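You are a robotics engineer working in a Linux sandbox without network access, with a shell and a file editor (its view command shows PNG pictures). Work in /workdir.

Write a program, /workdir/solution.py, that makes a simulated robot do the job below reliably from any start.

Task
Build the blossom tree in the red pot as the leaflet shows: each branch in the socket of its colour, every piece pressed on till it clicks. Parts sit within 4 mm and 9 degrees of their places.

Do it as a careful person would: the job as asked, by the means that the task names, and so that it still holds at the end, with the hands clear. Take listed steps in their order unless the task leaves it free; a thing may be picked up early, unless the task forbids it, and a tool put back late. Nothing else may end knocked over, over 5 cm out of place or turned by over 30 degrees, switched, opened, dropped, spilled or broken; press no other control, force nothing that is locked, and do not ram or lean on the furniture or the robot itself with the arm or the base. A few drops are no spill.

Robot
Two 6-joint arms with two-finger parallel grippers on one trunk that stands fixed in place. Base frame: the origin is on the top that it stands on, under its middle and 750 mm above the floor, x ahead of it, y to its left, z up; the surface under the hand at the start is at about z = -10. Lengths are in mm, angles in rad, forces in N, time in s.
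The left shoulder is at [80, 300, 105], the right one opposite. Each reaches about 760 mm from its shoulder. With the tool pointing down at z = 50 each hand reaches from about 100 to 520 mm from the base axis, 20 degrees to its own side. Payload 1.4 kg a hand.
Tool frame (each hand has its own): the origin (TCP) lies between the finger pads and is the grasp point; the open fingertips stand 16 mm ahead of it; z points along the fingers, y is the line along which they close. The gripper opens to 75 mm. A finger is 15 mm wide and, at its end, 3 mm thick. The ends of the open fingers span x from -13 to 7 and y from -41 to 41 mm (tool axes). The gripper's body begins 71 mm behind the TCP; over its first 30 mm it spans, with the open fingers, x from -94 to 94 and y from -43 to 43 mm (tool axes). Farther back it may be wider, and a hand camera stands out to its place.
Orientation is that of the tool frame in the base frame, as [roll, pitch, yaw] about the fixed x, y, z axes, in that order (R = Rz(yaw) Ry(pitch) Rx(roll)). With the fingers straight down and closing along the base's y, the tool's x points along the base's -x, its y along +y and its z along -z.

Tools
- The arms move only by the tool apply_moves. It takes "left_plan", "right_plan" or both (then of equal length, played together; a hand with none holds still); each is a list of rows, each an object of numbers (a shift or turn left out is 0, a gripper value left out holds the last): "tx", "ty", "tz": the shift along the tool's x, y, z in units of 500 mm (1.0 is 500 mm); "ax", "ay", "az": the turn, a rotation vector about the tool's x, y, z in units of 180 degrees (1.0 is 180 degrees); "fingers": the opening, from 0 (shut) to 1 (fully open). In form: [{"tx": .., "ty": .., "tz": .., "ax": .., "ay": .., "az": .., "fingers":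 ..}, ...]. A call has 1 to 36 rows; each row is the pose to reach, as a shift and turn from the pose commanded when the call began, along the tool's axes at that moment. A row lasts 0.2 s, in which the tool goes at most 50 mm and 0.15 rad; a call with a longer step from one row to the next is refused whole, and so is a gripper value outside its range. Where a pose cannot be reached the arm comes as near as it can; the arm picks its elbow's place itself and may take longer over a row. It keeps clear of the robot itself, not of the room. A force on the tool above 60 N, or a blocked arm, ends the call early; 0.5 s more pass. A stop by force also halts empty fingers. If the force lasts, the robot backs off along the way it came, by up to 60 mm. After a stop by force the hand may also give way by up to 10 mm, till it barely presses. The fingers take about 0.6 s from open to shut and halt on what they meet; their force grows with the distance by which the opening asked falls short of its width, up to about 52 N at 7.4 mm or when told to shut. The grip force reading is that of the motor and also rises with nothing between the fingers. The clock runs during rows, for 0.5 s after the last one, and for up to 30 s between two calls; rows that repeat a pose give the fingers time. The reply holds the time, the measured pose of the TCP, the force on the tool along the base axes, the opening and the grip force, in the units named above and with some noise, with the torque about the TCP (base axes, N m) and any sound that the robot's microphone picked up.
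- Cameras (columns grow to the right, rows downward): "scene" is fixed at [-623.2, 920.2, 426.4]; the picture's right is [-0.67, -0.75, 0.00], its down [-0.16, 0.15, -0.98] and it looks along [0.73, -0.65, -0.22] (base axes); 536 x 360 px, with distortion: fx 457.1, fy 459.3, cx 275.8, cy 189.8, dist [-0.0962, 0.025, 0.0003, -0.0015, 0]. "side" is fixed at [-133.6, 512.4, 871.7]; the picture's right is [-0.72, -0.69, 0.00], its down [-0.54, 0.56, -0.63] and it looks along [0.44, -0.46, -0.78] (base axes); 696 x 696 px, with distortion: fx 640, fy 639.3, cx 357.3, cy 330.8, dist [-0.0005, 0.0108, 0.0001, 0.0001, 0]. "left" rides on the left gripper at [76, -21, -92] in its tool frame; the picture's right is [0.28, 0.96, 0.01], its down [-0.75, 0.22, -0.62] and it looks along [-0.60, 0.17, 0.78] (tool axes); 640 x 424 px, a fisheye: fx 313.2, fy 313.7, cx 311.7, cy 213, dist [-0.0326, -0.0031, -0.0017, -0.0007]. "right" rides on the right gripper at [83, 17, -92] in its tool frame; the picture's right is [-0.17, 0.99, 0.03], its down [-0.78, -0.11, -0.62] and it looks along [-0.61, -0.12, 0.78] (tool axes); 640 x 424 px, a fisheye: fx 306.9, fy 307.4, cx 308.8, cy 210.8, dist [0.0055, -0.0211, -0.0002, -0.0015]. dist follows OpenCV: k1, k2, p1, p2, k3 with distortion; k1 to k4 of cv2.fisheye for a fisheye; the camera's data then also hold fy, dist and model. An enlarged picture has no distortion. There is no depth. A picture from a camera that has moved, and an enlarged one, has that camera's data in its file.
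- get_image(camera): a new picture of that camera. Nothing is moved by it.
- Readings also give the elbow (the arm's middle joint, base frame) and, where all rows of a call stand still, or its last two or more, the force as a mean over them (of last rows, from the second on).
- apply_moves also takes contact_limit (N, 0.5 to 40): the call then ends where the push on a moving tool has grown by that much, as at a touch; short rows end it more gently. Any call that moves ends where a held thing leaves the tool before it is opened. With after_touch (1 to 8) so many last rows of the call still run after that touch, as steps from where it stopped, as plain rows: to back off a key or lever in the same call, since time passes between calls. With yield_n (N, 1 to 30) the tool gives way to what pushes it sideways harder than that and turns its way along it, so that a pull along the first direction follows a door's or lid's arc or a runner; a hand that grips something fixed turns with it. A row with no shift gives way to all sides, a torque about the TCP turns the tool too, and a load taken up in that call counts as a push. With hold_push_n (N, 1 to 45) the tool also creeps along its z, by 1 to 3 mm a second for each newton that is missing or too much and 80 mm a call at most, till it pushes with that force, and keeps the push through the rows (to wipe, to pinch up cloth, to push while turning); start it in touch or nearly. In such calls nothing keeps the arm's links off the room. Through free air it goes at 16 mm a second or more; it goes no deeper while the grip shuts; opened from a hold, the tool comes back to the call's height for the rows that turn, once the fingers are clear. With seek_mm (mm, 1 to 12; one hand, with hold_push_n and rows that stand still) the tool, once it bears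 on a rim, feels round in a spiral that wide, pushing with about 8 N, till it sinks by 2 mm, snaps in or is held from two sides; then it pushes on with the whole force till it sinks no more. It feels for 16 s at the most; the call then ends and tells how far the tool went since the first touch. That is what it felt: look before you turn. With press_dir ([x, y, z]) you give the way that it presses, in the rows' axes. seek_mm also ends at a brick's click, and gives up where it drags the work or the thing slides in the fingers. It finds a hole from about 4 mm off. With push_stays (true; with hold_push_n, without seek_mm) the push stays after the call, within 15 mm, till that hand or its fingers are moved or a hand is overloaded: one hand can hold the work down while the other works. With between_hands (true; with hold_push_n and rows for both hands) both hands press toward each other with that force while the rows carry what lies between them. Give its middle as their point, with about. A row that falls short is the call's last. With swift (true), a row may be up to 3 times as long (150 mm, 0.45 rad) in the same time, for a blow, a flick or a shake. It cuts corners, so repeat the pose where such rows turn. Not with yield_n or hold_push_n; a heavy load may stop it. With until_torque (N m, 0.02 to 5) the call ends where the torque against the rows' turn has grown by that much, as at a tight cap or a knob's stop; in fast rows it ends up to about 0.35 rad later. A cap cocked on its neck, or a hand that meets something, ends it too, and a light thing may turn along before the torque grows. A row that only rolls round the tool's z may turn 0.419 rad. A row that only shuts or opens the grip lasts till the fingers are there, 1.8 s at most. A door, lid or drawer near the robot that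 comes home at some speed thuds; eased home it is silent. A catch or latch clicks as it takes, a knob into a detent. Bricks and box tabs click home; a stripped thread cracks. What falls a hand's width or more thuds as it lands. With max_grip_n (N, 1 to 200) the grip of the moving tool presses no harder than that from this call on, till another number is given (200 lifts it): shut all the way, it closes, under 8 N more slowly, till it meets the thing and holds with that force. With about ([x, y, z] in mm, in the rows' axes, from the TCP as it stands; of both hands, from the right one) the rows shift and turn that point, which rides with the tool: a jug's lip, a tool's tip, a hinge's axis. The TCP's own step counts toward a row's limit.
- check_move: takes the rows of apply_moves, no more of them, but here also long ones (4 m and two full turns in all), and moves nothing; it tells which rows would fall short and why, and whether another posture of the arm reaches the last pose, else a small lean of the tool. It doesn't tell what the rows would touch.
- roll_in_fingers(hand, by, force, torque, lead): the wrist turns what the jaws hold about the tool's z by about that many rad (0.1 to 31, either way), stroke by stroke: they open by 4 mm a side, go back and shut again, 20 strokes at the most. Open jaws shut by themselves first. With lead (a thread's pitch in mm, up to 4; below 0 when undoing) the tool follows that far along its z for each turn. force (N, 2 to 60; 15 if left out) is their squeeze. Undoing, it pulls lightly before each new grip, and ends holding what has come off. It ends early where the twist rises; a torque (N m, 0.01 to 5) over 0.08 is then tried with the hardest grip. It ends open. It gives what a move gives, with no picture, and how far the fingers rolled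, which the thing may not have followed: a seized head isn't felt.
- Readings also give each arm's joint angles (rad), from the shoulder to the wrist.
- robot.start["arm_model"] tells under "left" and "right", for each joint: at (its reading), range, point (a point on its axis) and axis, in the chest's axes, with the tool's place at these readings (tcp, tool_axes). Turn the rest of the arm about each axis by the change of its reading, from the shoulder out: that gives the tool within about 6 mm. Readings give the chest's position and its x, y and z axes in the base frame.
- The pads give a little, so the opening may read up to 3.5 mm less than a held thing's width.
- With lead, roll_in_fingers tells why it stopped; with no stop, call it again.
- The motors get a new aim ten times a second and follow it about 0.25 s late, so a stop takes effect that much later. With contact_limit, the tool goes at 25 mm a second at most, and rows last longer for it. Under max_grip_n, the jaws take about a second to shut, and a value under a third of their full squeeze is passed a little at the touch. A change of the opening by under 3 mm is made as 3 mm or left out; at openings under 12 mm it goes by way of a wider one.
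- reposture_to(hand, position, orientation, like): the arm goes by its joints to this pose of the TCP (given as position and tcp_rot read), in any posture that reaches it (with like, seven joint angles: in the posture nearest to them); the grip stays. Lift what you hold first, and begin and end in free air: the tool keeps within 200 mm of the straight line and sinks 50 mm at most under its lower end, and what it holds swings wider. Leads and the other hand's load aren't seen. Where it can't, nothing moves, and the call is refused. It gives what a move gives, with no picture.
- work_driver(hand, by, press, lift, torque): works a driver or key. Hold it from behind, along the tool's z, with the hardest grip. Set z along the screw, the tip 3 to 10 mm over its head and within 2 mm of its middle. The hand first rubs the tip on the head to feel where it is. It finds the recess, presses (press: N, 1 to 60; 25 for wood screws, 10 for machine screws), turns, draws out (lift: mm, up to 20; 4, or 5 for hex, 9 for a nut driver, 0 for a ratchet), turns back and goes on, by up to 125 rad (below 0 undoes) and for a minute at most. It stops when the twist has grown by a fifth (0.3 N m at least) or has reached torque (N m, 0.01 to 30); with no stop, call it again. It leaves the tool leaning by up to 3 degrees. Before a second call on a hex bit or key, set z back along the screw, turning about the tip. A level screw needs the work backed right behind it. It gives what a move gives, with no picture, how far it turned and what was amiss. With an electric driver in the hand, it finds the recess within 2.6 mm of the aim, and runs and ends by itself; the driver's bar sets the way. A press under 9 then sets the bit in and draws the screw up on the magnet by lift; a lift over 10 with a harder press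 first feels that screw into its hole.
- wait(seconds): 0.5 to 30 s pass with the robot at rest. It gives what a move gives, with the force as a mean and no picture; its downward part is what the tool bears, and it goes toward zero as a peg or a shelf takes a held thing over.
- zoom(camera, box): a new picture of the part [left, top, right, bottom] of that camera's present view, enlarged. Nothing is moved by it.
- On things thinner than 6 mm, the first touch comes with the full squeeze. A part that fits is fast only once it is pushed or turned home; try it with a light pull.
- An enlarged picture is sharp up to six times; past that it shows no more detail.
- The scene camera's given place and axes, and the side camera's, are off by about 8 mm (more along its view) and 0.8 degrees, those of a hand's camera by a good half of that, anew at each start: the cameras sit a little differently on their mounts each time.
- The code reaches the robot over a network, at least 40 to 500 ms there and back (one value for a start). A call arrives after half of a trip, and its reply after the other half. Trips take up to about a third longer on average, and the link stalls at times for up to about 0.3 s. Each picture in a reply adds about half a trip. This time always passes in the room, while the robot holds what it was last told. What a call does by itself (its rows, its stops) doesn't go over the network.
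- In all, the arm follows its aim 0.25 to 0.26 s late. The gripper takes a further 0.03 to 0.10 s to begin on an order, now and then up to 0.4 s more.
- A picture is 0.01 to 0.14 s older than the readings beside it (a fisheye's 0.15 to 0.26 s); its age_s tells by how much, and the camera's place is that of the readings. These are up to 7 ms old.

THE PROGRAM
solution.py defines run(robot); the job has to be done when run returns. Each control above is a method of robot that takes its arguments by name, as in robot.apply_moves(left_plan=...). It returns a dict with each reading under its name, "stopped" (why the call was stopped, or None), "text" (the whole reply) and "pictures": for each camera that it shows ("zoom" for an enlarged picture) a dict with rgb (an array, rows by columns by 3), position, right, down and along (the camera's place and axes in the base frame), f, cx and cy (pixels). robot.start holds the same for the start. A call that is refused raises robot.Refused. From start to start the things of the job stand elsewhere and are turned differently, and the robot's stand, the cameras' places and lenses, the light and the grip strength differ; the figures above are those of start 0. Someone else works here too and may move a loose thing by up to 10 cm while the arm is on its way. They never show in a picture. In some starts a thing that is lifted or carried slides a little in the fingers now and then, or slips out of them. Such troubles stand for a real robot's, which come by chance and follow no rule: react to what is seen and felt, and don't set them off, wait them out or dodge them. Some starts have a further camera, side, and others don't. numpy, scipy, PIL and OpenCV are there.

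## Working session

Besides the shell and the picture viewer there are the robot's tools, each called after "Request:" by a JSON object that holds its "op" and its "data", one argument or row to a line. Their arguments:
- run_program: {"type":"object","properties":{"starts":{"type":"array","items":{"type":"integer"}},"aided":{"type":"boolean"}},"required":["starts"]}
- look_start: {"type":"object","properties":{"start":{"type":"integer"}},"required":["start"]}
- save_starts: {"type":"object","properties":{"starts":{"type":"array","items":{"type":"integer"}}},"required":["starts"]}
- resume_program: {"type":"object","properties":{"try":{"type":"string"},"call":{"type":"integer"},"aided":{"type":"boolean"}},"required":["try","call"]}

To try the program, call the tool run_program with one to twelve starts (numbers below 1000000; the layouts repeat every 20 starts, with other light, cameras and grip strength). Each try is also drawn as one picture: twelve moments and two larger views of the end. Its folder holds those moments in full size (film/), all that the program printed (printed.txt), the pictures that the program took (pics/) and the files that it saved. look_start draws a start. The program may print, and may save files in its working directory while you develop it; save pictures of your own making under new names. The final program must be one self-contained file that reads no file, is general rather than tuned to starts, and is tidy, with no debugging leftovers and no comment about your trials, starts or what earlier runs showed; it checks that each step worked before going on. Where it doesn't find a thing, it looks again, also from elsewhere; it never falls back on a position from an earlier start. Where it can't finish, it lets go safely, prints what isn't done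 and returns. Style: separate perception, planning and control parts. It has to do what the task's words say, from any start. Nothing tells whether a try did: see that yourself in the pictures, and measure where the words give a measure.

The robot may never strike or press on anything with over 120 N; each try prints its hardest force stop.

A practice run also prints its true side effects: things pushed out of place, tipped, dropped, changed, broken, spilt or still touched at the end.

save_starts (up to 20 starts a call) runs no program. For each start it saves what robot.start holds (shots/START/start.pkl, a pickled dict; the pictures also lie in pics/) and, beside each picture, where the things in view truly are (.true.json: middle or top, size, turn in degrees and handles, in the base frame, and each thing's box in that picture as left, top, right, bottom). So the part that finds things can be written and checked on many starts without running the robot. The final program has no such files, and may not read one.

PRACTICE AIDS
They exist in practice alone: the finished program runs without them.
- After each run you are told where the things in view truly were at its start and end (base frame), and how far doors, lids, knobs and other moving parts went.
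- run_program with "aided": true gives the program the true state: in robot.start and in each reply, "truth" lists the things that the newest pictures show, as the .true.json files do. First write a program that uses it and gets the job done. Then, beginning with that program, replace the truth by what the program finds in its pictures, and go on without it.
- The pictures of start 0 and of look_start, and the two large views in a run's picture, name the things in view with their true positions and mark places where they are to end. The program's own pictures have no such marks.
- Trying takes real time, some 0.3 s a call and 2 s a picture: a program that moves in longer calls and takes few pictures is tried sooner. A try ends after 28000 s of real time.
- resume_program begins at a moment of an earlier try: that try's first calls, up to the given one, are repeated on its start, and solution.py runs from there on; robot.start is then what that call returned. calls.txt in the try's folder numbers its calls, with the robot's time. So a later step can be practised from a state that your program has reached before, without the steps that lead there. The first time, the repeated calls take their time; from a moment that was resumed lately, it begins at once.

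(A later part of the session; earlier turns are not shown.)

```bash
cd /workdir; cat src/40_planning.py src/50_control.py src/60_job.py
```

```text
# ======================================================================================
# Planning: free space, paths, viewpoints and grasps
# ======================================================================================

FAR = 40.0  # clearances beyond this are not told apart
JOINT_MARGIN = 0.05


def moved_balls(frames, balls):
    centres = carry(frames, balls[:, :3])
    return np.concatenate([centres, np.broadcast_to(balls[:, 3:], centres.shape[:-1] + (1,))], -1)


def ball_gaps(first, second):
    return (cdist(first[:, :3], second[:, :3]) - second[:, 3]).min(1) - first[:, 3]


class Space:
    """What one arm, with what it holds, has to keep clear of at this moment."""

    def __init__(self, belief, arm, opening=None, ignore=()):
        self.arm, self.table, self.boxes, self.clumps = arm, belief.table, list(belief.fixtures), []
        self.hand = hand_balls(arm.opening if opening is None else opening, arm.mount[:3, 3])
        for thing in belief.things:
            if thing in ignore:
                continue
            balls, frame = belief.scale * thing.shape.balls, thing.pose()
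            self.boxes += [(frame @ pose(at=belief.scale * middle[:3, 3]), belief.scale * half)
                           for middle, half in thing.shape.boxes]
            if thing.holder is arm:
                self.hand = np.vstack([self.hand, moved_balls(thing.local, balls)])
            elif len(balls):
                self.clumps.append(moved_balls(frame, balls))
        for other in belief.arms:
            if other is not arm and other not in ignore:
                frames = [other.base @ frame for frame in links(other.joints())[:5]] + [other.pose()]
                parts = LINK_BALLS + [hand_balls(other.opening, other.mount[:3, 3])]
                self.clumps += [moved_balls(f, b + [0, 0, 0, 10]) for f, b in zip(frames, parts)]
        middles = [clump[:, :3].mean(0) for clump in self.clumps]
        self.bounds = [(m, (norm(c[:, :3] - m, axis=1) + c[:, 3]).max())
                       for m, c in zip(middles, self.clumps)]

    def gaps(self, balls):
        """The clearance of each ball."""
        centres, radii = balls[:, :3], balls[:, 3]
        gaps = np.minimum(centres[:, 2] - self.table - radii, FAR)
        for middle, half in self.boxes:
            beyond = abs(carry(inverse(middle), centres)) - half
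            gaps = np.minimum(gaps, norm(np.maximum(beyond, 0), axis=1) - radii)
        for clump, (middle, radius) in zip(self.clumps, self.bounds):
            near = cdist(centres, [middle])[:, 0] - radii - radius < gaps
            if near.any():
                gaps[near] = np.minimum(gaps[near], ball_gaps(balls[near], clump))
        return gaps

    def clearance(self, joints):
        """The least clearance of the arm in each posture, from the room and from itself."""
        joints = np.atleast_2d(joints)
        frames = [self.arm.base @ frame for frame in links(np.nan_to_num(joints))]
        hand = moved_balls(frames[5] @ TOOL_AT_ZERO, self.hand)
        limbs = [moved_balls(frame, balls) for frame, balls in zip(frames, LINK_BALLS)]
        moving = np.concatenate(limbs[1:] + [hand], 1)
        gaps = self.gaps(moving.reshape(-1, 4)).reshape(len(joints), -1).min(1)
        own = [ball_gaps(h, body).min() for h, body in zip(hand, np.concatenate(limbs[:2], 1))]
        return np.where((self.arm.room(joints) > JOINT_MARGIN / 2) & (np.array(own) > 0), gaps, -FAR)

    def in_sight(self, eye, target, spare):
        """Whether nothing stands between an eye and the surroundings of a target."""
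        near = target + spare * unit(eye - target)
        ray = ball_row([*near, 4], [*eye, 1], 30)
        return all(ball_gaps(ray, clump).min() > 0 for clump in self.clumps)


def plan_path(space, start, goal, gap, rng, rounds=250):
    """Joint postures from start to goal that keep a gap, or as much of it as the ends allow."""
    ends = np.array([start, goal])
    end_gaps = space.clearance(ends) - 0.7

    def free_part(a, b):
        way = np.linspace(a, b, int(norm(b - a) / 0.02) + 2)
        for first in range(0, len(way), 16):
            part = way[first:first + 16]
            need = np.minimum(gap, (end_gaps + 25 * cdist(part, ends)).min(1))
            blocked = space.clearance(part) < need
            if blocked.any():
                return way[max(0, first + blocked.argmax() - 3)], False
        return b, True

    def grow(tree, towards):
        branch = min(tree, key=lambda path: norm(path[-1] - towards))
        reached, whole = free_part(branch[-1], towards)
        tree.append(branch + [reached])
        return whole

    trees, joined = ([[start]], [[goal]]), False
    if grow(trees[0], goal):
        return [start, goal]
    for attempt in range(rounds):
        first, second = trees[attempt % 2], trees[1 - attempt % 2]
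        sampled = start + rng.uniform(-0.1, 1.1) * (goal - start) + rng.normal(0, 0.25, 6)
        grow(first, sampled - rng.uniform(0, 0.5) * np.array([0, 0.5, 1, 0, 0, 0]))
        joined = grow(second, first[-1][-1])
        if joined:
            break
    if not joined:
        return None
    rest, path = trees[0][-1][1:] + trees[1][-1][::-1], [start]
    while rest:
        skip = next((i for i in range(len(rest) - 1, 0, -1) if free_part(path[-1], rest[i])[1]), 0)
        path, rest = path + [rest[skip]], rest[skip + 1:]
    return path


def viewpoints(space, target, distance, gap, rng, cost=None, spare=25.0, count=3000):
    """Postures from which the arm's camera sees a target past its fingers, the best first.

    cost(joints, directions) rates postures; by default the nearest one is the best.
    """
    arm = space.arm
    outward = target - arm.base[:3, 3]
    turns = tool_turn(np.arctan2(outward[1], outward[0]) + rng.uniform(-1.9, 1.9, count),
                      rng.uniform(-0.3, 1.0, count), rng.normal(0, 0.25, count))
    rays = unit(np.c_[rng.uniform(-0.3, 0.3, count), rng.uniform(-0.42, -0.2, count), np.ones(count)])
    in_tool = carry(arm.mount, rays * rng.uniform(*distance, (count, 1)))
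    tools = pose(turns, target - (turns @ in_tool[..., None])[..., 0])
    joints = arm.joints_for(tools)
    usable = (arm.room(joints) > 2 * JOINT_MARGIN) & (abs(joints[:, 4]) < 1.1)
    joints, eyes = joints[usable], (tools[usable] @ arm.mount)[:, :3, 3]
    costs = cost(joints, unit(target - eyes)) if cost else norm(joints - arm.joints(), axis=1)
    for i in np.argsort(costs):
        if space.clearance(joints[i])[0] >= gap and space.in_sight(eyes[i], target, spare):
            yield joints[i]


def fingertips_at(point, headings, tilts, rolls=(0,)):
    """Tool poses with the fingers' ends at a point, for all combinations of angles in degrees."""
    angles = np.meshgrid(headings, tilts, rolls, indexing="ij")
    return pose(tool_turn(*(a.ravel() * DEG for a in angles)), point) @ pose(at=-FINGERTIP)


def rate_tools(space, tools, rise, way=40.0):
    """Rates tool poses to work at, from 0 (unusable) to 1; gives the best way out of each too."""
    arm, ratings, ways = space.arm, np.zeros(len(tools)), np.zeros((len(tools), 3))
    joints = arm.joints_for(tools)
    room = np.minimum(arm.room(joints), arm.room(arm.joints_for(raised(tools, rise))))
    usable = np.flatnonzero((room > JOINT_MARGIN) & (abs(joints[:, 4]) < 1.1))
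    if not len(usable):
        return ratings, ways
    gaps = space.clearance(joints[usable])
    for i, gap in zip(usable[gaps > 1], gaps[gaps > 1]):
        back = -tools[i, :3, 2]
        for out in way * unit(np.array([Z + back, Z, back, back + tools[i, :3, 0]])):
            along = space.clearance(arm.joints_for(pose(at=np.outer([0.25, 0.5, 1], out)) @ tools[i]))
            rating = (min(gap, along.min(), 0.7 * along[-1], 7.5) - 1) / 6.5
            rating *= np.tanh(room[i] / 0.17)
            if rating > ratings[i]:
                ratings[i], ways[i] = rating, out
            if along.min() >= min(gap, 7.5) and along[-1] > 11:
                break
    return ratings, ways
# ======================================================================================
# Control: moving the soft arms, gripping, pressing and taking pictures
# ======================================================================================


class Trouble(Exception):
    """A step did not work out; it may be tried again."""


def frame_of(axes, at):
    return pose(Rotation.from_matrix(np.array(axes, float).T).as_matrix(), at)


def camera_frame(data):
    return frame_of([data["right"], data["down"], data["along"]], data["position"])


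def rows_needed(start, end):
    step = inverse(start) @ end
    return max(norm(step[:3, 3]) / 40, norm(turn_vector(step)) / 0.13)


class Hand:
    """Drives one arm by joint aims, which it sends as tool poses."""

    def __init__(self, robot, belief, side):
        self.robot, self.side, self.reply, self.heard = robot, side, robot.start, ""
        self.from_base = pose(at=-SHOULDERS[side])
        self.lens = robot.get_image(camera=side)["pictures"][side]
        self.mount = inverse(self.measured()) @ self.from_base @ camera_frame(self.lens)
        self.aim = joints_for(self.measured())
        self.arm = Arm(belief, side, self.mount, self.aim)
        belief.arms.append(self.arm)
        self.swing = self.aim[0]  # of the first link, beyond the backlash
        self.drag, self.bias = np.zeros((2, 6))  # the way that friction acts; the rest of the lag

    def value(self, name):
        return np.array(self.reply[f"{self.side}_{name}"], float)

    def measured(self):
        rotation = Rotation.from_euler("xyz", self.value("tcp_rot")).as_matrix()
        return self.from_base @ pose(rotation, self.value("position"))

    def reading_of(self, tool):
        joints = joints_for(tool)
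        self.swing = np.clip(self.swing, joints[0] - SWING_BACKLASH, joints[0] + SWING_BACKLASH)
        return np.r_[self.swing, joints[1:]]

    def sync(self):
        self.arm.read(self.reading_of(self.measured()), float(self.value("opening")))

    def play(self, aims, opening=None, **options):
        """Runs through joint aims, one for each row."""
        steps = [self.aim]
        for aim in aims:
            if not np.isfinite(aim).all():
                raise Trouble("a pose is out of reach")
            count = int(rows_needed(tool_pose(steps[-1]), tool_pose(aim)) / 1.1) + 1
            steps += list(np.linspace(steps[-1], aim, count + 1)[1:])
        for first in range(1, len(steps), 36):
            self.send(np.array(steps[first:first + 36]), opening, options)

    def send(self, aims, opening, options):
        steps = inverse(tool_pose(self.aim)) @ tool_pose(aims)
        rows = [dict(zip(("tx", "ty", "tz", "ax", "ay", "az"), map(float, row)))
                for row in np.c_[steps[:, :3, 3] / 500, turn_vector(steps) / np.pi]]
        if opening is not None:
            rows[0]["fingers"] = float(np.clip(opening / FULL_OPENING, 0, 1))
        try:
            self.reply = self.robot.apply_moves(**{f"{self.side}_plan": rows}, **options)
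        except self.robot.Refused as refusal:
            raise Trouble(f"a move was refused: {refusal}") from None
        self.sync()
        self.heard += "".join(str(value) for key, value in self.reply.items() if "sound" in key)
        short = any("out of reach" in key for key in self.reply)
        if short or self.reply["stopped"]:
            self.aim = self.arm.reading
            raise Trouble(self.reply["stopped"] or "the arm fell short")
        self.aim = aims[-1]

    def follow(self, path, opening=None, pace=1.0):
        """Goes along true joint postures and slows down at each of them."""
        corners, aims = [self.aim] + [self.arm.reading_for(joints) for joints in path[1:]], []
        for start, end in zip(corners, corners[1:]):
            tools = tool_pose(np.linspace(start, end, 9))
            length = sum(rows_needed(a, b) for a, b in zip(tools, tools[1:])) / pace
            count = np.arange(int(1.1 * length) + 3)
            speeds = np.minimum(np.minimum(count, count[::-1]) + 1, 3)
            aims += list(start + np.outer(np.cumsum(speeds) / speeds.sum(), end - start))
        self.play(aims + 2 * aims[-1:], opening)
        self.drag = np.clip(self.drag + (corners[-1] - corners[-2]) / JOINT_FRICTION, -1, 1)
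        self.bias = 0.6 * (self.aim - self.arm.reading - self.drag * JOINT_FRICTION)

    def creep(self, tools, opening=None):
        """Goes through true tool poses, aiming past each by the lag that friction causes."""
        arm, aims, last = self.arm, [], self.arm.reading
        for joints in arm.joints_for(tools):
            wanted = arm.reading_for(joints)
            self.drag = np.clip(self.drag + np.nan_to_num(wanted - last) / (0.12 * DEG), -1, 1)
            aims.append(wanted + self.bias + self.drag * JOINT_FRICTION)
            last = wanted
        self.play(aims + aims[-1:], opening)
        self.bias = self.bias + 0.5 * np.clip(last - arm.reading, -0.25 * DEG, 0.25 * DEG)

    def line(self, goal, step=6.0, opening=None):
        """Goes straight to a true tool pose, by a step for each row and slower at the end."""
        start = self.arm.pose()
        count = int(40 * rows_needed(start, goal) / step + 0.5) + 1
        self.creep(between(start, goal, 1 - np.linspace(1, 0, count + 1)[1:] ** 1.5), opening)

    def settle(self, goal, point=(0, 0, 0), within=0.3):
        """Homes in on a true tool pose, till a point of the tool is near enough to its place."""
        for _ in range(6):
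            if norm(carry(goal, point) - carry(self.arm.pose(), point)) < within:
                break
            self.line(goal)

    def strain(self, point, force):
        """How far past the joints the aims have to lie for a force at a point."""
        base = inverse(self.arm.base)
        torques = joint_torques(self.arm.joints(), carry(base, point), base[:3, :3] @ force)
        return torques / JOINT_STIFFNESS

    def picture(self, target, size):
        """An enlarged picture of a ball around a target."""
        height, width = np.shape(self.lens["rgb"])[:2]
        seen = carry(inverse(self.arm.camera()), target)
        angle = np.arctan2(norm(seen[:2]), seen[2])
        middle = [self.lens["cx"], self.lens["cy"]] + self.lens["f"] * angle * unit(seen[:2])
        half = np.full(2, np.clip(self.lens["f"] * size / 2 / norm(seen), 50, 0.45 * height))
        middle = np.clip(middle, half, [width, height] - half)
        corners = [float(v) for v in np.r_[middle - half, middle + half]]
        data = self.robot.zoom(camera=self.side, box=corners)["pictures"]["zoom"]
        reading = self.reading_of(self.from_base @ camera_frame(data) @ inverse(self.mount))
        return Picture(data, self.arm, reading, self.arm.opening)
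# ======================================================================================
# The job
# ======================================================================================

ROBOT_FIXTURES = [box((-200, -65, -50), (65, 65, 700)), box((15, -410, -50), (105, 410, 25))]
UNSEEN_GROUND = [box((130, -700, -50), (700, 900, 75)), box((310, -30, 0), (700, 270, 160)),
                 box((420, -400, 0), (800, 900, 270))]
# Where a hand goes to overlook the table: its bearing from the shoulder and its heading, degrees.
LOOKOUTS = {"left": ((-45, -45), (-15, -15), (25, 25), (-35, 70)),
            "right": ((55, 55), (25, 25), (-5, -5), (50, -50))}
WIDE = 600.0
KIT_AREA, FLOWER_AREA = ((110, 500), (-120, 620)), ((100, 540), (-540, 120))


def furniture(trunk, branches):
    """Boxes around the stand, the racks, the leaflet, the wall and the neighbouring work place."""
    leaning = pose(about(Y, 14 * DEG), (62, 0, -TRUNK_IN_STAND))
    leaflet = box((0, -580, -40), (300, 120, 300))
    around_stand = [box((-27, -38, -40), (27, 38, 0)), (leaning @ leaflet[0], leaflet[1]),
                    box((260, -900, -40), (600, 1200, 900)), box((-300, 375, -40), (300, 1200, 25)),
                    box((100, 430, -40), (300, 1200, 270))]
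    parts = [(trunk, part) for part in around_stand]
    parts += [(branch, box((-19, -50, -40), (28, 50, 5))) for branch in branches]
    return [(upright(thing.pose()[:3, 3], yaw_of(thing.pose())) @ middle, half)
            for thing, (middle, half) in parts]


class Crew:
    """Both hands with what they know: moves that avoid the room, and looking at things."""

    def __init__(self, robot):
        self.belief, self.rng = Belief(), np.random.default_rng(0)
        self.belief.fixtures = ROBOT_FIXTURES + UNSEEN_GROUND
        self.hands = [Hand(robot, self.belief, side) for side in SHOULDERS]
        self.left, self.right = self.hands

    def space(self, hand, **options):
        return Space(self.belief, hand.arm, **options)

    def go(self, hand, goals, gap=14.0, opening=None, tries=3):
        """Moves to the first of some postures that a free path leads to."""
        space = self.space(hand, opening=opening)
        for goal, _ in zip(goals, range(tries)):
            path = plan_path(space, hand.arm.joints(), goal, gap, self.rng)
            if path:
                hand.follow(path, opening)
                return True
        return False

    def face(self, hand, target, distance, gap=14.0, opening=None, **options):
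        """Brings a hand's camera to where it sees a target."""
        space = self.space(hand, opening=opening)
        return self.go(hand, viewpoints(space, target, distance, gap, self.rng, **options), gap,
                       opening)

    def lookout(self, hand, bearing, heading):
        """A high posture near the shoulder from which a hand overlooks the table."""
        tool = pose(tool_turn(0, 0.16) @ about(Z, (bearing - heading) * DEG), (235, 0, 80))
        return hand.arm.offset + joints_for(upright((0, 0, 0), bearing * DEG) @ tool)

    def look(self, hand, things, target=None, size=None):
        picture = hand.picture(things[0].centre() if target is None else target,
                               size or 1.25 * things[0].shape.size)
        return observe(self.belief, picture, things)


class Survey:
    """Finds the parts and calibrates the arms on them."""

    def __init__(self, crew):
        self.crew, self.belief, self.seen_from = crew, crew.belief, {}

    def learn_camera(self, hand):
        """Draws the hand back, then finds the camera's colour cast and its place on the hand."""
        arm = hand.arm
        for lookout in ((0, 0),) + LOOKOUTS[hand.side]:
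            hand.follow([arm.joints(), self.crew.lookout(hand, *lookout)], opening=30)
            arm.gains = np.ones(3)
            arm.gains = grey_gains(hand.picture(carry(arm.pose(), 200 * Z), WIDE).rgb)
            before, shares = self.belief.snapshot(), []
            for opening in (30, FULL_OPENING):
                hand.play([hand.aim], opening)
                picture = hand.picture(carry(arm.pose(), 5 * Z), opening + 45)
                shares.append(observe(self.belief, picture, [arm]).get(arm, 0))
            if min(shares) > 0.7:
                return
            self.belief.restore(before)
        raise Trouble(f"the {hand.side} camera does not show the fingers")

    def overlook(self, hand, lookouts):
        pictures = []
        for bearing, heading in lookouts:
            self.crew.go(hand, [self.crew.lookout(hand, bearing, heading)])
            ahead = about(Z, [bearing * DEG, heading * DEG]) @ [270, 0, -100]
            pictures.append(hand.picture(SHOULDERS[hand.side] + ahead.mean(0), WIDE))
        return pictures

    def fresh_view(self, hand, target, size, distance, gap, stride=1.0):
        """A picture of a target from a posture unlike those that the hand has looked from."""
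        earlier = self.seen_from.setdefault(hand.side, [hand.arm.joints()])
        self.crew.face(hand, target, distance, gap, spare=0.75 * distance[0],
                       cost=lambda joints, _: (abs(cdist(joints, earlier).min(1) - stride)
                                               + 0.2 * norm(joints - earlier[-1], axis=1)))
        earlier.append(hand.arm.joints())
        return hand.picture(target, size)

    def find(self, hand, name, shape, colour, height, yaws, pictures, doubt=3.0, **search):
        """Adds a thing to the belief; looks again from other places till it is found."""
        belief = self.belief
        thing = belief.add(name, shape, upright((-500, 0, 0)), height)
        for aside in (0, -15, 15, -30):
            if aside:
                pictures = self.overlook(hand, np.add(LOOKOUTS[hand.side], aside))
            before, results = belief.snapshot(), []
            for _, frame in sweep(belief, pictures, shape, height, KIT_AREA, yaws, **search):
                for picture in pictures:
                    thing.stand(frame, height, doubt)
                    share = observe(belief, picture, [thing]).get(thing, 0)
                    if share and colour_share(belief, picture, thing, colour) > 0.5:
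                        results.append((share * picture.share_shown(thing), belief.snapshot()))
                    belief.restore(before)
            share, state = max(results, key=lambda result: result[0], default=(0, None))
            if share > 0.55:
                belief.restore(state)
                hand.sync()
                return thing
        raise Trouble(f"the {name} was not found")

    def calibrate(self, hand, things, gap):
        """Learns an arm's errors from several views of some things."""
        belief, pictures = self.belief, []
        unknown = belief.cov.copy()
        for stride in (0.0, 0.5, 0.9, 1.3, 1.3, 1.3):
            target = np.mean([thing.centre() for thing in things], 0)
            pictures.append(self.fresh_view(hand, target, 270, (190, 280), gap, stride))
            observe(belief, pictures[-1], things)
        # The first updates were linearised far from the truth, so the pictures are taken in anew.
        belief.cov = unknown
        for picture in pictures:
            observe(belief, picture, things)
        self.crew.go(hand, [self.crew.lookout(hand, *LOOKOUTS[hand.side][0])], gap)

    def find_wood(self):
        """Finds the pot, the trunk and the branches, and from them the furniture around."""
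        crew, belief, left = self.crew, self.belief, self.crew.left
        for hand in crew.hands:
            self.learn_camera(hand)
        pot = self.find(left, "pot", pot_shape(), "dark", POT_HEIGHT, np.arange(-60, 61, 6) * DEG,
                        self.overlook(left, LOOKOUTS["left"][:1]), 20.0,
                        sizes=np.linspace(0.85, 1.15, 7), cell=3.0)
        self.calibrate(left, [pot], 30.0)
        pictures = self.overlook(left, LOOKOUTS["left"])
        trunk = self.find(left, "trunk", trunk_shape(), "bark", TRUNK_IN_STAND,
                          np.arange(0, 360, 6) * DEG, pictures)
        branches = {colour: self.find(left, f"{colour} branch", branch_shape(colour), colour,
                                      BRANCH_IN_RACK, np.arange(0, 360, 3) * DEG, pictures)
                    for colour in SOCKETS}
        for branch in branches.values():
            branch.loosen(0, DEG)
        for thing in [*branches.values(), trunk]:
            belief.fixtures = ROBOT_FIXTURES + furniture(trunk, branches.values())
            picture = self.fresh_view(left, thing.centre(), 1.3 * thing.shape.size, (150, 240), 30.0)
            observe(belief, picture, belief.things)
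        belief.fixtures = ROBOT_FIXTURES + furniture(trunk, branches.values())
        crew.go(left, [crew.lookout(left, 0, 0)])
        belief.fixtures.append(box((100, -600, -50), (600, 0, 40)))
        self.calibrate(crew.right, [pot, trunk], 35.0)
        return pot, trunk, branches
```

```bash
cd /workdir/dev; for f in dbg.py build.py ed.py fake.py g1.py e1.py e2.py m.py; do echo "#### $f"; cat $f; done
```

```text
#### dbg.py
from core import *
import core,pickle,time,os
np.set_printoptions(precision=2,suppress=True,linewidth=170)
def draw(belief,pic,owners=None,size=533,text='',crop=False):
    owners=owners or belief.things+belief.arms
    os_=outlines(belief,pic,owners);tc=inverse(pic.arm.camera())
    for o in os_: o.place(pic,tc)
    x0=np.zeros(2);sd=pic.size.max()
    if crop and os_:
        u=np.vstack([o.pixels for o in os_]);lo,hi=u.min(0)-15,u.max(0)+15;sd=(hi-lo).max();x0=(lo+hi)/2-sd/2
    k=size/sd;im=cv2.warpAffine(pic.rgb[...,::-1],np.array([[k,0,-k*x0[0]],[0,k,-k*x0[1]]]),(size,size),flags=cv2.INTER_LINEAR)
    im=(255*(np.clip(im,0,255)/255)**.75).astype(np.uint8)
    for o in os_:
        r,s=find_edges(pic,o,max(2.5,.5*o.per_mm))
        for u,a,b in zip(o.pixels,r,s):
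            cv2.circle(im,tuple(int(v) for v in np.round((u-x0)*k*16)),13,(255,255,0) if b>.08 and abs(a)<max(1.2,.3*o.per_mm) else (255,0,255),-1,cv2.LINE_AA,4)
    im=np.ascontiguousarray(im[::-1,::-1])
    cv2.putText(im,text,(4,14),0,.45,(0,0,0),3);cv2.putText(im,text,(4,14),0,.45,(255,255,255),1)
    return im
def sheet(ims,name='a',cols=3):
    ims=list(ims);ims+=[ims[0]*0]*(-len(ims)%cols)
    cv2.imwrite(f'/workdir/view/{name}.png',np.vstack([np.hstack(ims[i:i+cols]) for i in range(0,len(ims),cols)]))
def p6(T): return np.r_[T[:3,3],Rotation.from_matrix(T[:3,:3]).as_euler('xyz',degrees=True)]
def nm(o): return getattr(o,'name',None) or o.side
def sh(s): return ' '.join(f'{nm(o)}:{v:.2f}' for o,v in s.items())
def armstr(a): return f'{a.side} off{a.offset/DEG} sag{a.sag/DEG} base{p6(a.base)}'
class Log:
    f=None;n=0;calls=0;t0=time.time();depth=0;time=0
def log(*a):
    if Log.f is None: Log.f=open('log.txt','w')
    print(f'[{Log.calls} {Log.time:.0f}s {time.time()-Log.t0:.0f}]',*a,file=Log.f,flush=True)
class Spy:
    def __init__(s,r): s.r=r;s.start=r.start;s.Refused=r.Refused
    def __getattr__(s,k):
        if k.startswith('__') or k=='r': raise AttributeError(k)
        def f(**kw):
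            Log.calls+=1;r=getattr(s.r,k)(**kw);Log.time=r.get('time',Log.time)
            x={k:v for k,v in r.items() if not k.startswith(('left_','right_','chest','truth','text','time','pictures','left joints','right joints')) and v}
            if x and k=='apply_moves': log('REPLY',x)
            if r.get('truth'): Log.truth=r['truth']
            return r
        return f
    def __getstate__(s): return {}
def hook(job=None):
    """log every picture once, with the belief as it stands when the next robot call is made"""
    ob,lo,pi,se=core.observe,core.locate,Hand.picture,Hand.send;pend=[]
    def flush():
        for p in pend:
            B=p.arm.belief
            if hasattr(p,'txt'): cv2.imwrite(f'ov_{p.n:04d}.jpg',draw(B,p,size=640,text=f'{p.n} {p.arm.side} {p.txt}'))
        pend.clear()
    def observe(B,p,o):
        s=ob(B,p,o)
        if not Log.depth: p.txt=sh(s);log('see',p.n,p.arm.side,p.txt,'| miss' if not s else '','s=%.4f'%B.scale)
        return s
    def locate(B,p,t,*a,**k):
        Log.depth+=1;s=lo(B,p,t,*a,**k);Log.depth-=1;p.txt=f'loc {t.name}:{s:.2f}';log('locate',p.n,p.arm.side,p.txt);return s
    def picture(s,*a,**k):
        flush();p=pi(s,*a,**k);p.n=Log.calls;pend.append(p);p.txt=''
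        if getattr(Log,'keep',1):
            rgb=p.rgb;p.rgb=None;pickle.dump(p,open(f'pic_{p.n:04d}.pkl','wb'));p.rgb=rgb
        return p
    def send(s,*a,**k): flush();return se(s,*a,**k)
    core.observe=observe;core.locate=locate;Hand.picture=picture;Hand.send=send;Log.flush=flush;log('start')
def loadpic(run,n):
    import glob
    d=glob.glob(f'/workdir/runs/{run}')[0];p=pickle.load(open(f'{d}/pic_{n:04d}.pkl','rb'))
    p.rgb=cv2.GaussianBlur((cv2.imread(sorted(glob.glob(f'{d}/pics/*_zoom.png'),key=lambda f:int(f.split('/')[-1].split('_')[0]))[sorted(glob.glob(f'{d}/pic_*.pkl')).index(f'{d}/pic_{n:04d}.pkl')-len(glob.glob(f'{d}/pic_*.pkl'))])[...,::-1]*p.arm.gains).astype(np.float32),(0,0),.8);return p
def save(name,**st):
    Log.flush();pickle.dump(st,open(f'ck_{name}.pkl','wb'));log('CHECKPOINT',name,Log.calls)
def load(run,name,robot):
    st=pickle.load(open(f'/workdir/runs/{run}/ck_{name}.pkl','rb'));sp=Spy(robot)
    for h in st['crew'].hands: h.robot=sp;h.reply=robot.start;h.__dict__.setdefault('swing',h.arm.reading[0]);h.__dict__.setdefault('drag',np.zeros(6));h.__dict__.setdefault('bias',np.zeros(6))
    return st
def rep(h): return f"{h.side} F{h.value('contact_force')} op{h.value('opening')} g{h.value('gripper_force')} tcp{p6(h.arm.pose())}"
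#### build.py
import sys,glob
src='\n\n'.join(open(f).read() for f in sorted(glob.glob('/workdir/src/*.py')))
open('/workdir/dev/core.py','w').write(src)
if len(sys.argv)>1:
    if sys.argv[1]=='final': open('/workdir/solution.py','w').write(src)
    else: open('/workdir/solution.py','w').write("import sys; sys.path.insert(0,'/workdir/dev')\n"+open(sys.argv[1]).read())
#### ed.py
def sub(f,a,b):
    import glob
    f=glob.glob(f'/workdir/src/{f}*')[0] if f[0].isdigit() else f
    s=open(f).read();assert s.count(a)==1,(f,a,s.count(a));open(f,'w').write(s.replace(a,b,1))
def swap(f,start,end,new):
    import glob
    f=glob.glob(f'/workdir/src/{f}*')[0] if f[0].isdigit() else f
    s=open(f).read();assert s.count(start)==1,(start,s.count(start));i=s.index(start);j=s.index(end,i+len(start)) if end else len(s);open(f,'w').write(s[:i]+new+s[j:])
#### fake.py
from dbg import *
import json
def world(k,rng=None):
    T=[]
    for f in __import__('glob').glob(f'/workdir/shots/{k}/pics/*.true.json'):
        d=json.load(open(f));T+=d if isinstance(d,list) else d['things']
    t=[x for x in T if x['name']=='tree trunk'][0];B=Belief();B.scale=t['size'][2]/158.3;B.table=t['foot_top_z'][0]-3.5
    for s,m in (('left',[76,-21,-92]),('right',[83,17,-92])):
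        M=frame_of([[0.28,.96,.01],[-.75,.22,-.62],[-.6,.17,.78]] if s=='left' else [[-.17,.99,.03],[-.78,-.11,-.62],[-.61,-.12,.78]],m)
        B.arms.append(Arm(B,s,M,joints_for(pose(tool_turn(0,.16),(235,0,80)))))
    F=upright(t['centre'],(t['yaw']+92.3)*DEG)@pose(at=(-4,0,0));rng=rng or np.random.default_rng(k)
    trunk=B.add('trunk',trunk_shape(),F,TRUNK_IN_STAND)
    pot=B.add('pot',pot_shape(),F@upright((-128+rng.uniform(-15,15),-15+rng.uniform(-25,25),0),rng.uniform(-15,15)*DEG),POT_HEIGHT)
    br={c:B.add(c,branch_shape(c),F@upright((*p,0),-90*DEG),BRANCH_IN_RACK) for c,p in dict(red=(-120,334),blue=(-28,197),white=(-25,333),green=(-124,200)).items()}
    B.fixtures=ROBOT_FIXTURES+furniture(trunk,br.values());fl={}
    for x in T:
        if x['name'].split()[-1] in PETALS: fl[tuple(x['centre'])]=x['name'].split()[-1]
    fl=[B.add(n,flower_shape(n),upright(c),BOARD_HEIGHT) for c,n in fl.items()]
    return B,pot,trunk,br,fl
def sc(B,T): T=T.copy();T[...,:3,3]*=B.scale;return T
def ang(T): return '(%4d %3d %3d)'%tuple((Rotation.from_matrix(T[:3,:3]@np.diag([-1.,1,-1])).as_euler('ZXY',degrees=True)*[1,1,-1])[[0,2,1]].round())
#### g1.py
from fake import *
for k in range(20):
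    t0=time.time();B,pot,trunk,br,fl=world(k);L,R=B.arms;s=B.scale;o=f'{k:2d} '
    def best(th,G,seat,op,rise):
        a,_=rate_tools(Space(B,L,op),th.pose()@G,rise);th.put(*seat,np.zeros(6));G=G[a>0];a=a[a>0];b,_=rate_tools(Space(B,L,op),th.pose()@G,rise)
        if not len(a): return 'NONE '
        i=(a*b).argmax();return '%.2f %.2f %s| '%(a[i],b[i],ang(G[i]))
    o+=best(trunk,fingertips_at(s*np.array([-2.5,-3,88]),(-90,90),range(0,41,8)),(pot,np.eye(4)),32,30)
    for c in ('blue','red','green','white'):
        o+=best(br[c],fingertips_at(s*np.array([.63*BRANCH_LENGTHS[c],-3.4,5]),(0,180),range(-30,41,10)),(trunk,sc(B,SOCKETS[c])),24,25)
    print(o,'%.1f'%(time.time()-t0))
    o='   '
    pins=[(br[c],branch_pin(c,n)) for c in ('red','blue','white','green') for n in ('right','left','tip')]+[(trunk,CROWN_PINS[n]) for n in ('right','left')]
    for h,p in pins:
        f=B.add('f',flower_shape('blossom'),np.eye(4),0);f.put(h,pose(at=s*p),np.zeros(6));G=fingertips_at(s*10*Z,range(0,360,15),(15,25,35))
        for a in (L,R):
            r=rate_tools(Space(B,a,44),f.pose()@G,14,25)[0].reshape(-1,3).max(0);o+=''.join(str(min(9,int(x*10+.9))) if x else '.' for x in r)+('/' if a is L else ' ')
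    print(o,'%.1f'%(time.time()-t0))
#### e1.py
from dbg import *
def run(robot):
    hook();crew=Crew(Spy(robot));S=Survey(crew);B=crew.belief
    pot,trunk,br=S.find_wood()
    for a in B.arms: log(armstr(a),a.gains)
    for t in B.things: log(t.name,p6(t.pose()),(t.pose()[2,3]-B.table)/B.scale,p6(inverse(trunk.pose())@t.pose()))
    S.overlook(crew.right,LOOKOUTS['right']);
    save('wood',crew=crew,pot=pot,trunk=trunk,br=br)
    L,R=crew.hands
    G=pose(tool_turn(-90*DEG,15*DEG),B.scale*np.array([-1.5,-3,88]))@pose(at=(-1.4,0,-16))
    hov=trunk.pose()@G@pose(at=(0,0,-45))
    q=L.arm.joints_for(np.array([hov,trunk.pose()@G,raised(trunk.pose()@G,45),raised(pot.pose()@G,30)]));log(q,L.arm.room(q),crew.space(L,opening=30).clearance(q))
    log(crew.go(L,[q[0]],opening=30))
    L.settle(hov);crew.look(L,[trunk])
    for back in (20,0):
        g=trunk.pose()@G@pose(at=(0,0,-back))
        for i in range(5):
            L.line(g);log('err',p6(inverse(g)@L.arm.pose()),(L.arm.joints()-L.arm.joints_for(g))/DEG,L.lags.ravel()/DEG)
        crew.look(L,[trunk,L.arm])
    L.play([L.aim],0);log(rep(L));log(L.reply['text'])
    trunk.loosen(1,1*DEG);crew.look(L,[trunk]);trunk.hand_to(L.arm);log(p6(G@trunk.local))
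    L.line(raised(L.arm.pose(),45));log(rep(L))
    trunk.loosen(1,3*DEG,L.arm.pose());crew.look(L,[trunk]);log(p6(G@trunk.local),p6(trunk.pose()))
    save('lifted',crew=crew,pot=pot,trunk=trunk,br=br)
    Log.flush();log('end')
#### e2.py
from dbg import *
def run(robot):
    hook();st=load('015_start0','lifted',robot);crew=st['crew'];B=crew.belief;L,R=crew.hands;pot,trunk=st['pot'],st['trunk']
    pot.shape=pot_shape();trunk.shape=trunk_shape();pot.local=raised(pot.local,1.4)
    goal=lambda h:raised(pot.pose(),h)@inverse(trunk.local)
    rel=lambda:p6(inverse(pot.pose())@trunk.pose())
    log(crew.go(L,[L.arm.joints_for(goal(30))],10))
    log(crew.face(R,pot.point((0,0,20)),(190,260),20,cost=lambda q,d:norm(d-about(Z,50*DEG)@[.8,0,-.6],axis=1)))
    trunk.loosen(.7,1.5*DEG,L.arm.pose())
    crew.look(L,[trunk,pot],pot.point((0,0,40)),200);log(rel())
    crew.look(R,[trunk,pot],pot.point((0,0,40)),240);log(rel())
    for i in range(4): L.line(goal(23));log(rel())
    crew.look(R,[trunk,pot],pot.point((0,0,40)),240);log(rel())
    for h in (19,15,11,7,4,1):
        L.line(goal(h),2);log(h,rel(),rep(L))
    a=L.aim.copy();s=L.strain(trunk.point((0,0,0)),-Z)
    for f in range(3,43,3):
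        L.play([a+s*(f-1.5),a+s*f,a+s*f]);log(f,rel(),rep(L))
        if 'click' in L.reply['text']: log(L.reply['text']);break
    L.play([a+s*x for x in np.linspace(f,0,4)]);log(rel(),rep(L))
    trunk.loosen(1.5,2*DEG,L.arm.pose());pot.loosen([2,2,0],[0,0,DEG])
    crew.look(R,[trunk,pot],pot.point((0,0,40)),240);log(rel(),p6(pot.pose()))
    R.picture(pot.point((0,0,5)),60)
    trunk.hand_to(pot);L.play([L.aim]*2,30);L.line(L.arm.pose()@pose(at=(0,0,-60)),10)
    trunk.loosen(.5,DEG);crew.look(L,[trunk,pot],pot.point((0,0,40)),200);log(rel())
    crew.look(R,[trunk,pot],pot.point((0,0,40)),240);log(rel(),p6(pot.pose()))
    save('planted',**st);log('end')
#### m.py
import sys,cv2,numpy as np
# usage: m.py out cols width files...
out,cols,w=sys.argv[1],int(sys.argv[2]),int(sys.argv[3]); fs=sys.argv[4:]
ims=[]
for f in fs:
    im=cv2.imread(f)
    s=w/im.shape[1]
    im=cv2.resize(im,None,fx=s,fy=s,interpolation=cv2.INTER_AREA if s<1 else cv2.INTER_CUBIC)
    cv2.putText(im,f.split('/')[-1][:-4],(4,14),0,0.5,(0,0,0),3);cv2.putText(im,f.split('/')[-1][:-4],(4,14),0,0.5,(255,255,255),1)
    ims.append(im)
rows=[]
for i in range(0,len(ims),cols):
    r=ims[i:i+cols]; h=max(x.shape[0] for x in r)
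    R=np.zeros((h,w*cols,3),np.uint8)
    for j,x in enumerate(r): R[:x.shape[0],j*w:j*w+min(w,x.shape[1])]=x[:,:w]
    rows.append(R)
cv2.imwrite('/workdir/view/'+out+'.png',np.vstack(rows))
```

View /workdir/start0/pics/000_side.png

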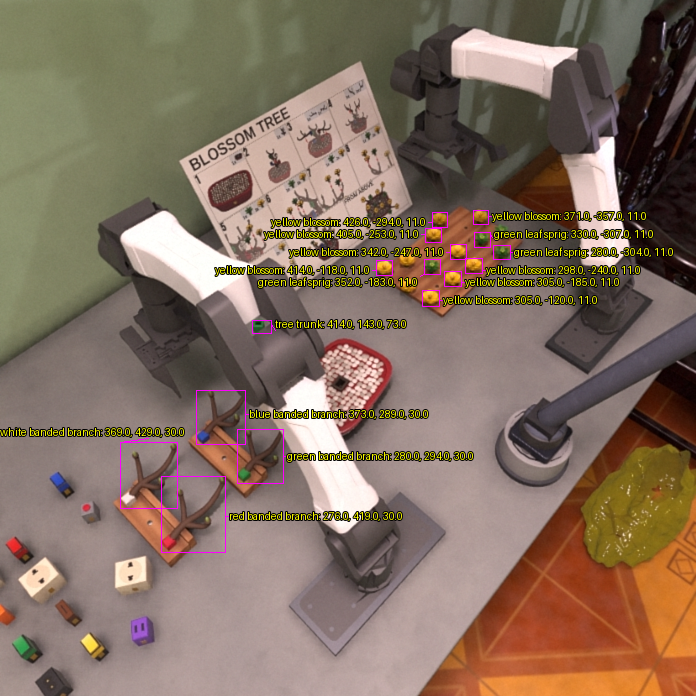

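```bash
cd /workdir; ls runs runs/015_start0 | head -120; cat runs/018_start0/log.txt | cut -c1-200 | head -50
```

```text
runs:
002_start5
003_start5
004_start0
005_start0
006_start1
006_start11
006_start14
006_start8
007_start3
008_start0
009_start0
010_start0
011_start0
011_start10
011_start12
011_start14
011_start15
011_start18
012_start0
013_start0
013_start14
013_start18
013_start7
014_start0
014_start14
014_start18
015_start0
016_start0
017_start0
018_start0

runs/015_start0:
calls.txt
ck_lifted.pkl
ck_wood.pkl
film
film.png
log.txt
ov_0004.jpg
ov_0006.jpg
ov_0008.jpg
ov_0010.jpg
ov_0012.jpg
ov_0014.jpg
ov_0016.jpg
ov_0018.jpg
ov_0020.jpg
ov_0022.jpg
ov_0024.jpg
ov_0026.jpg
ov_0028.jpg
ov_0031.jpg
ov_0033.jpg
ov_0035.jpg
ov_0037.jpg
ov_0039.jpg
ov_0041.jpg
ov_0043.jpg
ov_0045.jpg
ov_0047.jpg
ov_0050.jpg
ov_0052.jpg
ov_0054.jpg
ov_0056.jpg
ov_0058.jpg
ov_0060.jpg
ov_0063.jpg
ov_0065.jpg
ov_0067.jpg
ov_0069.jpg
ov_0077.jpg
ov_0083.jpg
ov_0089.jpg
ov_0091.jpg
ov_0093.jpg
pic_0004.pkl
pic_0006.pkl
pic_0008.pkl
pic_0010.pkl
pic_0012.pkl
pic_0014.pkl
pic_0016.pkl
pic_0018.pkl
pic_0020.pkl
pic_0022.pkl
pic_0024.pkl
pic_0026.pkl
pic_0028.pkl
pic_0031.pkl
pic_0033.pkl
pic_0035.pkl
pic_0037.pkl
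pic_0039.pkl
pic_0041.pkl
pic_0043.pkl
pic_0045.pkl
pic_0047.pkl
pic_0050.pkl
pic_0052.pkl
pic_0054.pkl
pic_0056.pkl
pic_0058.pkl
pic_0060.pkl
pic_0063.pkl
pic_0065.pkl
pic_0067.pkl
pic_0069.pkl
pic_0077.pkl
pic_0083.pkl
pic_0089.pkl
pic_0091.pkl
pic_0093.pkl
pics
printed.txt
solution.py
[0 0s 2] start
[1 174s 6] True
[2 179s 13] True
[3 179s 14] see 3 left trunk:0.86 pot:0.96  s=1.0029
[3 179s 14] [-0.75  1.99 28.66  0.88  0.25 -0.13]
[4 179s 16] see 4 right trunk:0.82 pot:0.70  s=1.0028
[4 179s 16] [-0.78  1.94 28.51  0.93  0.3  -0.21]
[5 182s 18] [-0.67 -0.36 23.45  0.03  0.14 -0.07]
[6 183s 19] [-0.58 -0.15 23.46  0.09  0.14  0.01]
[7 185s 20] [ 0.4   0.04 22.49 -0.17 -0.09  0.12]
[8 186s 21] [-0.51  0.82 21.94  0.04  0.14  0.12]
[9 186s 23] see 9 right trunk:0.83 pot:0.68  s=1.0026
[9 186s 23] [-0.47  1.04 22.14  0.06  0.15  0.14]
[10 188s 24] 19 [-0.23 -0.   19.18  0.08  0.05 -0.04] left F[-0.2  0.9 -0.3] op15.3 g52.0 tcp[ 274.55  137.57  162.78 -179.78   15.58  102.18]
[11 190s 26] 15 [-0.1  -0.44 15.61 -0.02  0.03  0.02] left F[ 1.3 -0.6  0.7] op15.3 g51.6 tcp[ 274.7   137.33  159.21 -179.79   15.69  102.24]
[12 191s 28] 11 [-0.38 -0.07 10.01  0.09  0.16 -0.02] left F[ 1.5 -1.1  0.9] op15.3 g52.1 tcp[ 274.62  137.47  153.61 -179.66   15.58  102.23]
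[13 193s 30] 7 [-0.41 -0.29  7.63 -0.12  0.04 -0.05] left F[-1.   0.4 -2.3] op15.3 g51.9 tcp[ 274.32  137.57  151.23 -179.79   15.79  102.17]
[14 194s 31] 4 [-0.26 -0.27  3.61 -0.11  0.03  0.02] left F[ 0.9 -1.6  0.2] op15.3 g51.9 tcp[ 274.46  137.6   147.21 -179.79   15.78  102.24]
[15 196s 33] 1 [-0.38 -0.4   1.79 -0.12  0.09 -0.05] left F[ 1.4 -0.9  0.8] op15.3 g51.8 tcp[ 274.48  137.46  145.39 -179.73   15.78  102.19]
[16 197s 34] 3 [-0.11  0.41  1.21  0.02 -0.12 -0.02] left F[ 0.2 -0.5  2.3] op15.3 g52.4 tcp[ 274.24  137.98  144.81 -179.95   15.64  102.16]
[17 198s 38] 6 [-0.07  0.6   0.8   0.04 -0.23  0.01] left F[ 1.4 -0.1  5.9] op15.3 g52.1 tcp[274.05 138.1  144.4  179.94  15.63 102.16]
[18 200s 40] 9 [-0.31  0.36  0.19  0.04 -0.22 -0.16] left F[-0.3  0.4  6.6] op15.3 g51.9 tcp[273.88 137.81 143.79 179.95  15.63 101.99]
[19 201s 42] 12 [-0.67  0.55 -0.21  0.04 -0.22 -0.21] left F[-1.7  1.3 10. ] op15.3 g52.1 tcp[273.49 137.92 143.39 179.95  15.62 101.93]
[20 202s 44] 15 [-0.76  0.7  -0.51  0.04 -0.22 -0.15] left F[-2.  -0.6 12.6] op15.3 g51.8 tcp[273.37 138.04 143.08 179.94  15.62 102.  ]
[21 204s 46] REPLY {'heard': 'snap'}
[21 204s 46] 18 [-1.01  1.   -1.76  0.31  0.02 -0.15] left F[-1.9 -0.5 16.1] op15.3 g52.6 tcp[ 273.59  137.89  141.84 -179.8    15.36  102.06]
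[22 205s 48] 21 [-1.45  1.18 -2.06  0.3   0.08 -0.19] left F[-2.3 -0.3 17.8] op15.3 g52.4 tcp[ 273.22  138.01  141.54 -179.75   15.36  102.04]
[23 207s 50] 24 [-1.89  1.86 -2.62  0.48  0.09 -0.18] left F[-1.2  0.9 19.2] op15.3 g52.0 tcp[ 272.74  138.27  140.98 -179.74   15.19  102.05]
[24 208s 51] 27 [-3.14  3.09 -5.4   0.89  0.51 -0.22] left F[-1.2  0.4 21.2] op15.3 g51.9 tcp[ 272.18  138.6   138.19 -179.3    14.77  102.12]
[25 209s 53] 30 [-4.05  4.1  -7.01  1.15  0.76 -0.28] left F[ 0.2  0.3 21.4] op15.3 g51.7 tcp[ 271.62  139.02  136.56 -179.05   14.51  102.12]
[26 211s 55] 33 [-4.5   4.7  -7.26  1.31  0.89 -0.36] left F[-0.4 -0.4 25.6] op15.3 g52.5 tcp[ 271.34  139.27  136.31 -178.91   14.36  102.07]
[27 212s 57] 36 [-5.39  4.94 -7.74  1.43  0.89 -0.44] left F[-1.4  1.3 27.9] op15.3 g51.6 tcp[ 270.48  139.1   135.82 -178.91   14.24  101.99]
[28 213s 58] 39 [-5.59  4.69 -7.98  1.31  0.88 -0.46] left F[ 0.3 -0.7 29.7] op15.3 g51.8 tcp[ 270.27  139.01  135.59 -178.92   14.35  101.97]
[29 215s 60] 42 [-5.55  5.15 -8.34  1.43  0.89 -0.45] left F[-1.1  0.1 32.9] op15.3 g51.8 tcp[ 270.28  139.26  135.22 -178.91   14.24  101.98]
[30 216s 62] [-0.36 -0.74  0.06 -0.17 -0.23 -0.26] left F[ 1.3 -1.2  0.6] op15.3 g52.0 tcp[273.97 137.1  143.66 179.94  15.84 101.88]
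[31 216s 63] see 31 right trunk:0.84 pot:0.54  s=1.0026
[31 216s 63] [-0.34  0.18  0.42 -0.12  0.03 -0.15] [274.68 136.37  37.34  -0.17   0.1   12.04]
[35 221s 70] see 35 left trunk:0.90 pot:0.99  s=1.0026
[35 221s 70] [ 0.11  0.19  0.41  0.12 -0.31  0.26]
[36 221s 71] see 36 right trunk:0.86 pot:0.66  s=1.0027
[36 221s 71] [ 0.1   0.11  0.33  0.09 -0.3   0.22] [274.46 136.76  37.26  -0.18   0.11  11.98]
[36 221s 71] CHECKPOINT planted 36
[36 221s 71] end
```

```bash
cd /workdir/dev; rm -f ../view/a.png; ls ../runs/018_start0/ ../runs/018_start0/pics; python3 m.py a 3 533 ../runs/015_start0/ov_0039.jpg ../runs/015_start0/ov_0041.jpg ../runs/015_start0/ov_0045.jpg ../runs/015_start0/ov_0089.jpg ../runs/018_start0/ov_0035.jpg ../runs/018_start0/ov_0036.jpg
```

```text
../runs/018_start0/:
calls.txt
ck_planted.pkl
film
film.png
log.txt
ov_0003.jpg
ov_0004.jpg
ov_0009.jpg
ov_0031.jpg
ov_0032.jpg
ov_0035.jpg
ov_0036.jpg
pic_0003.pkl
pic_0004.pkl
pic_0009.pkl
pic_0031.pkl
pic_0032.pkl
pic_0035.pkl
pic_0036.pkl
pics
printed.txt
solution.py

../runs/018_start0/pics:
117_zoom.json
117_zoom.png
121_zoom.json
121_zoom.png
122_zoom.json
122_zoom.png
127_zoom.json
127_zoom.png
152_zoom.json
152_zoom.png
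153_zoom.json
153_zoom.png
156_zoom.json
156_zoom.png
157_zoom.json
157_zoom.png
```

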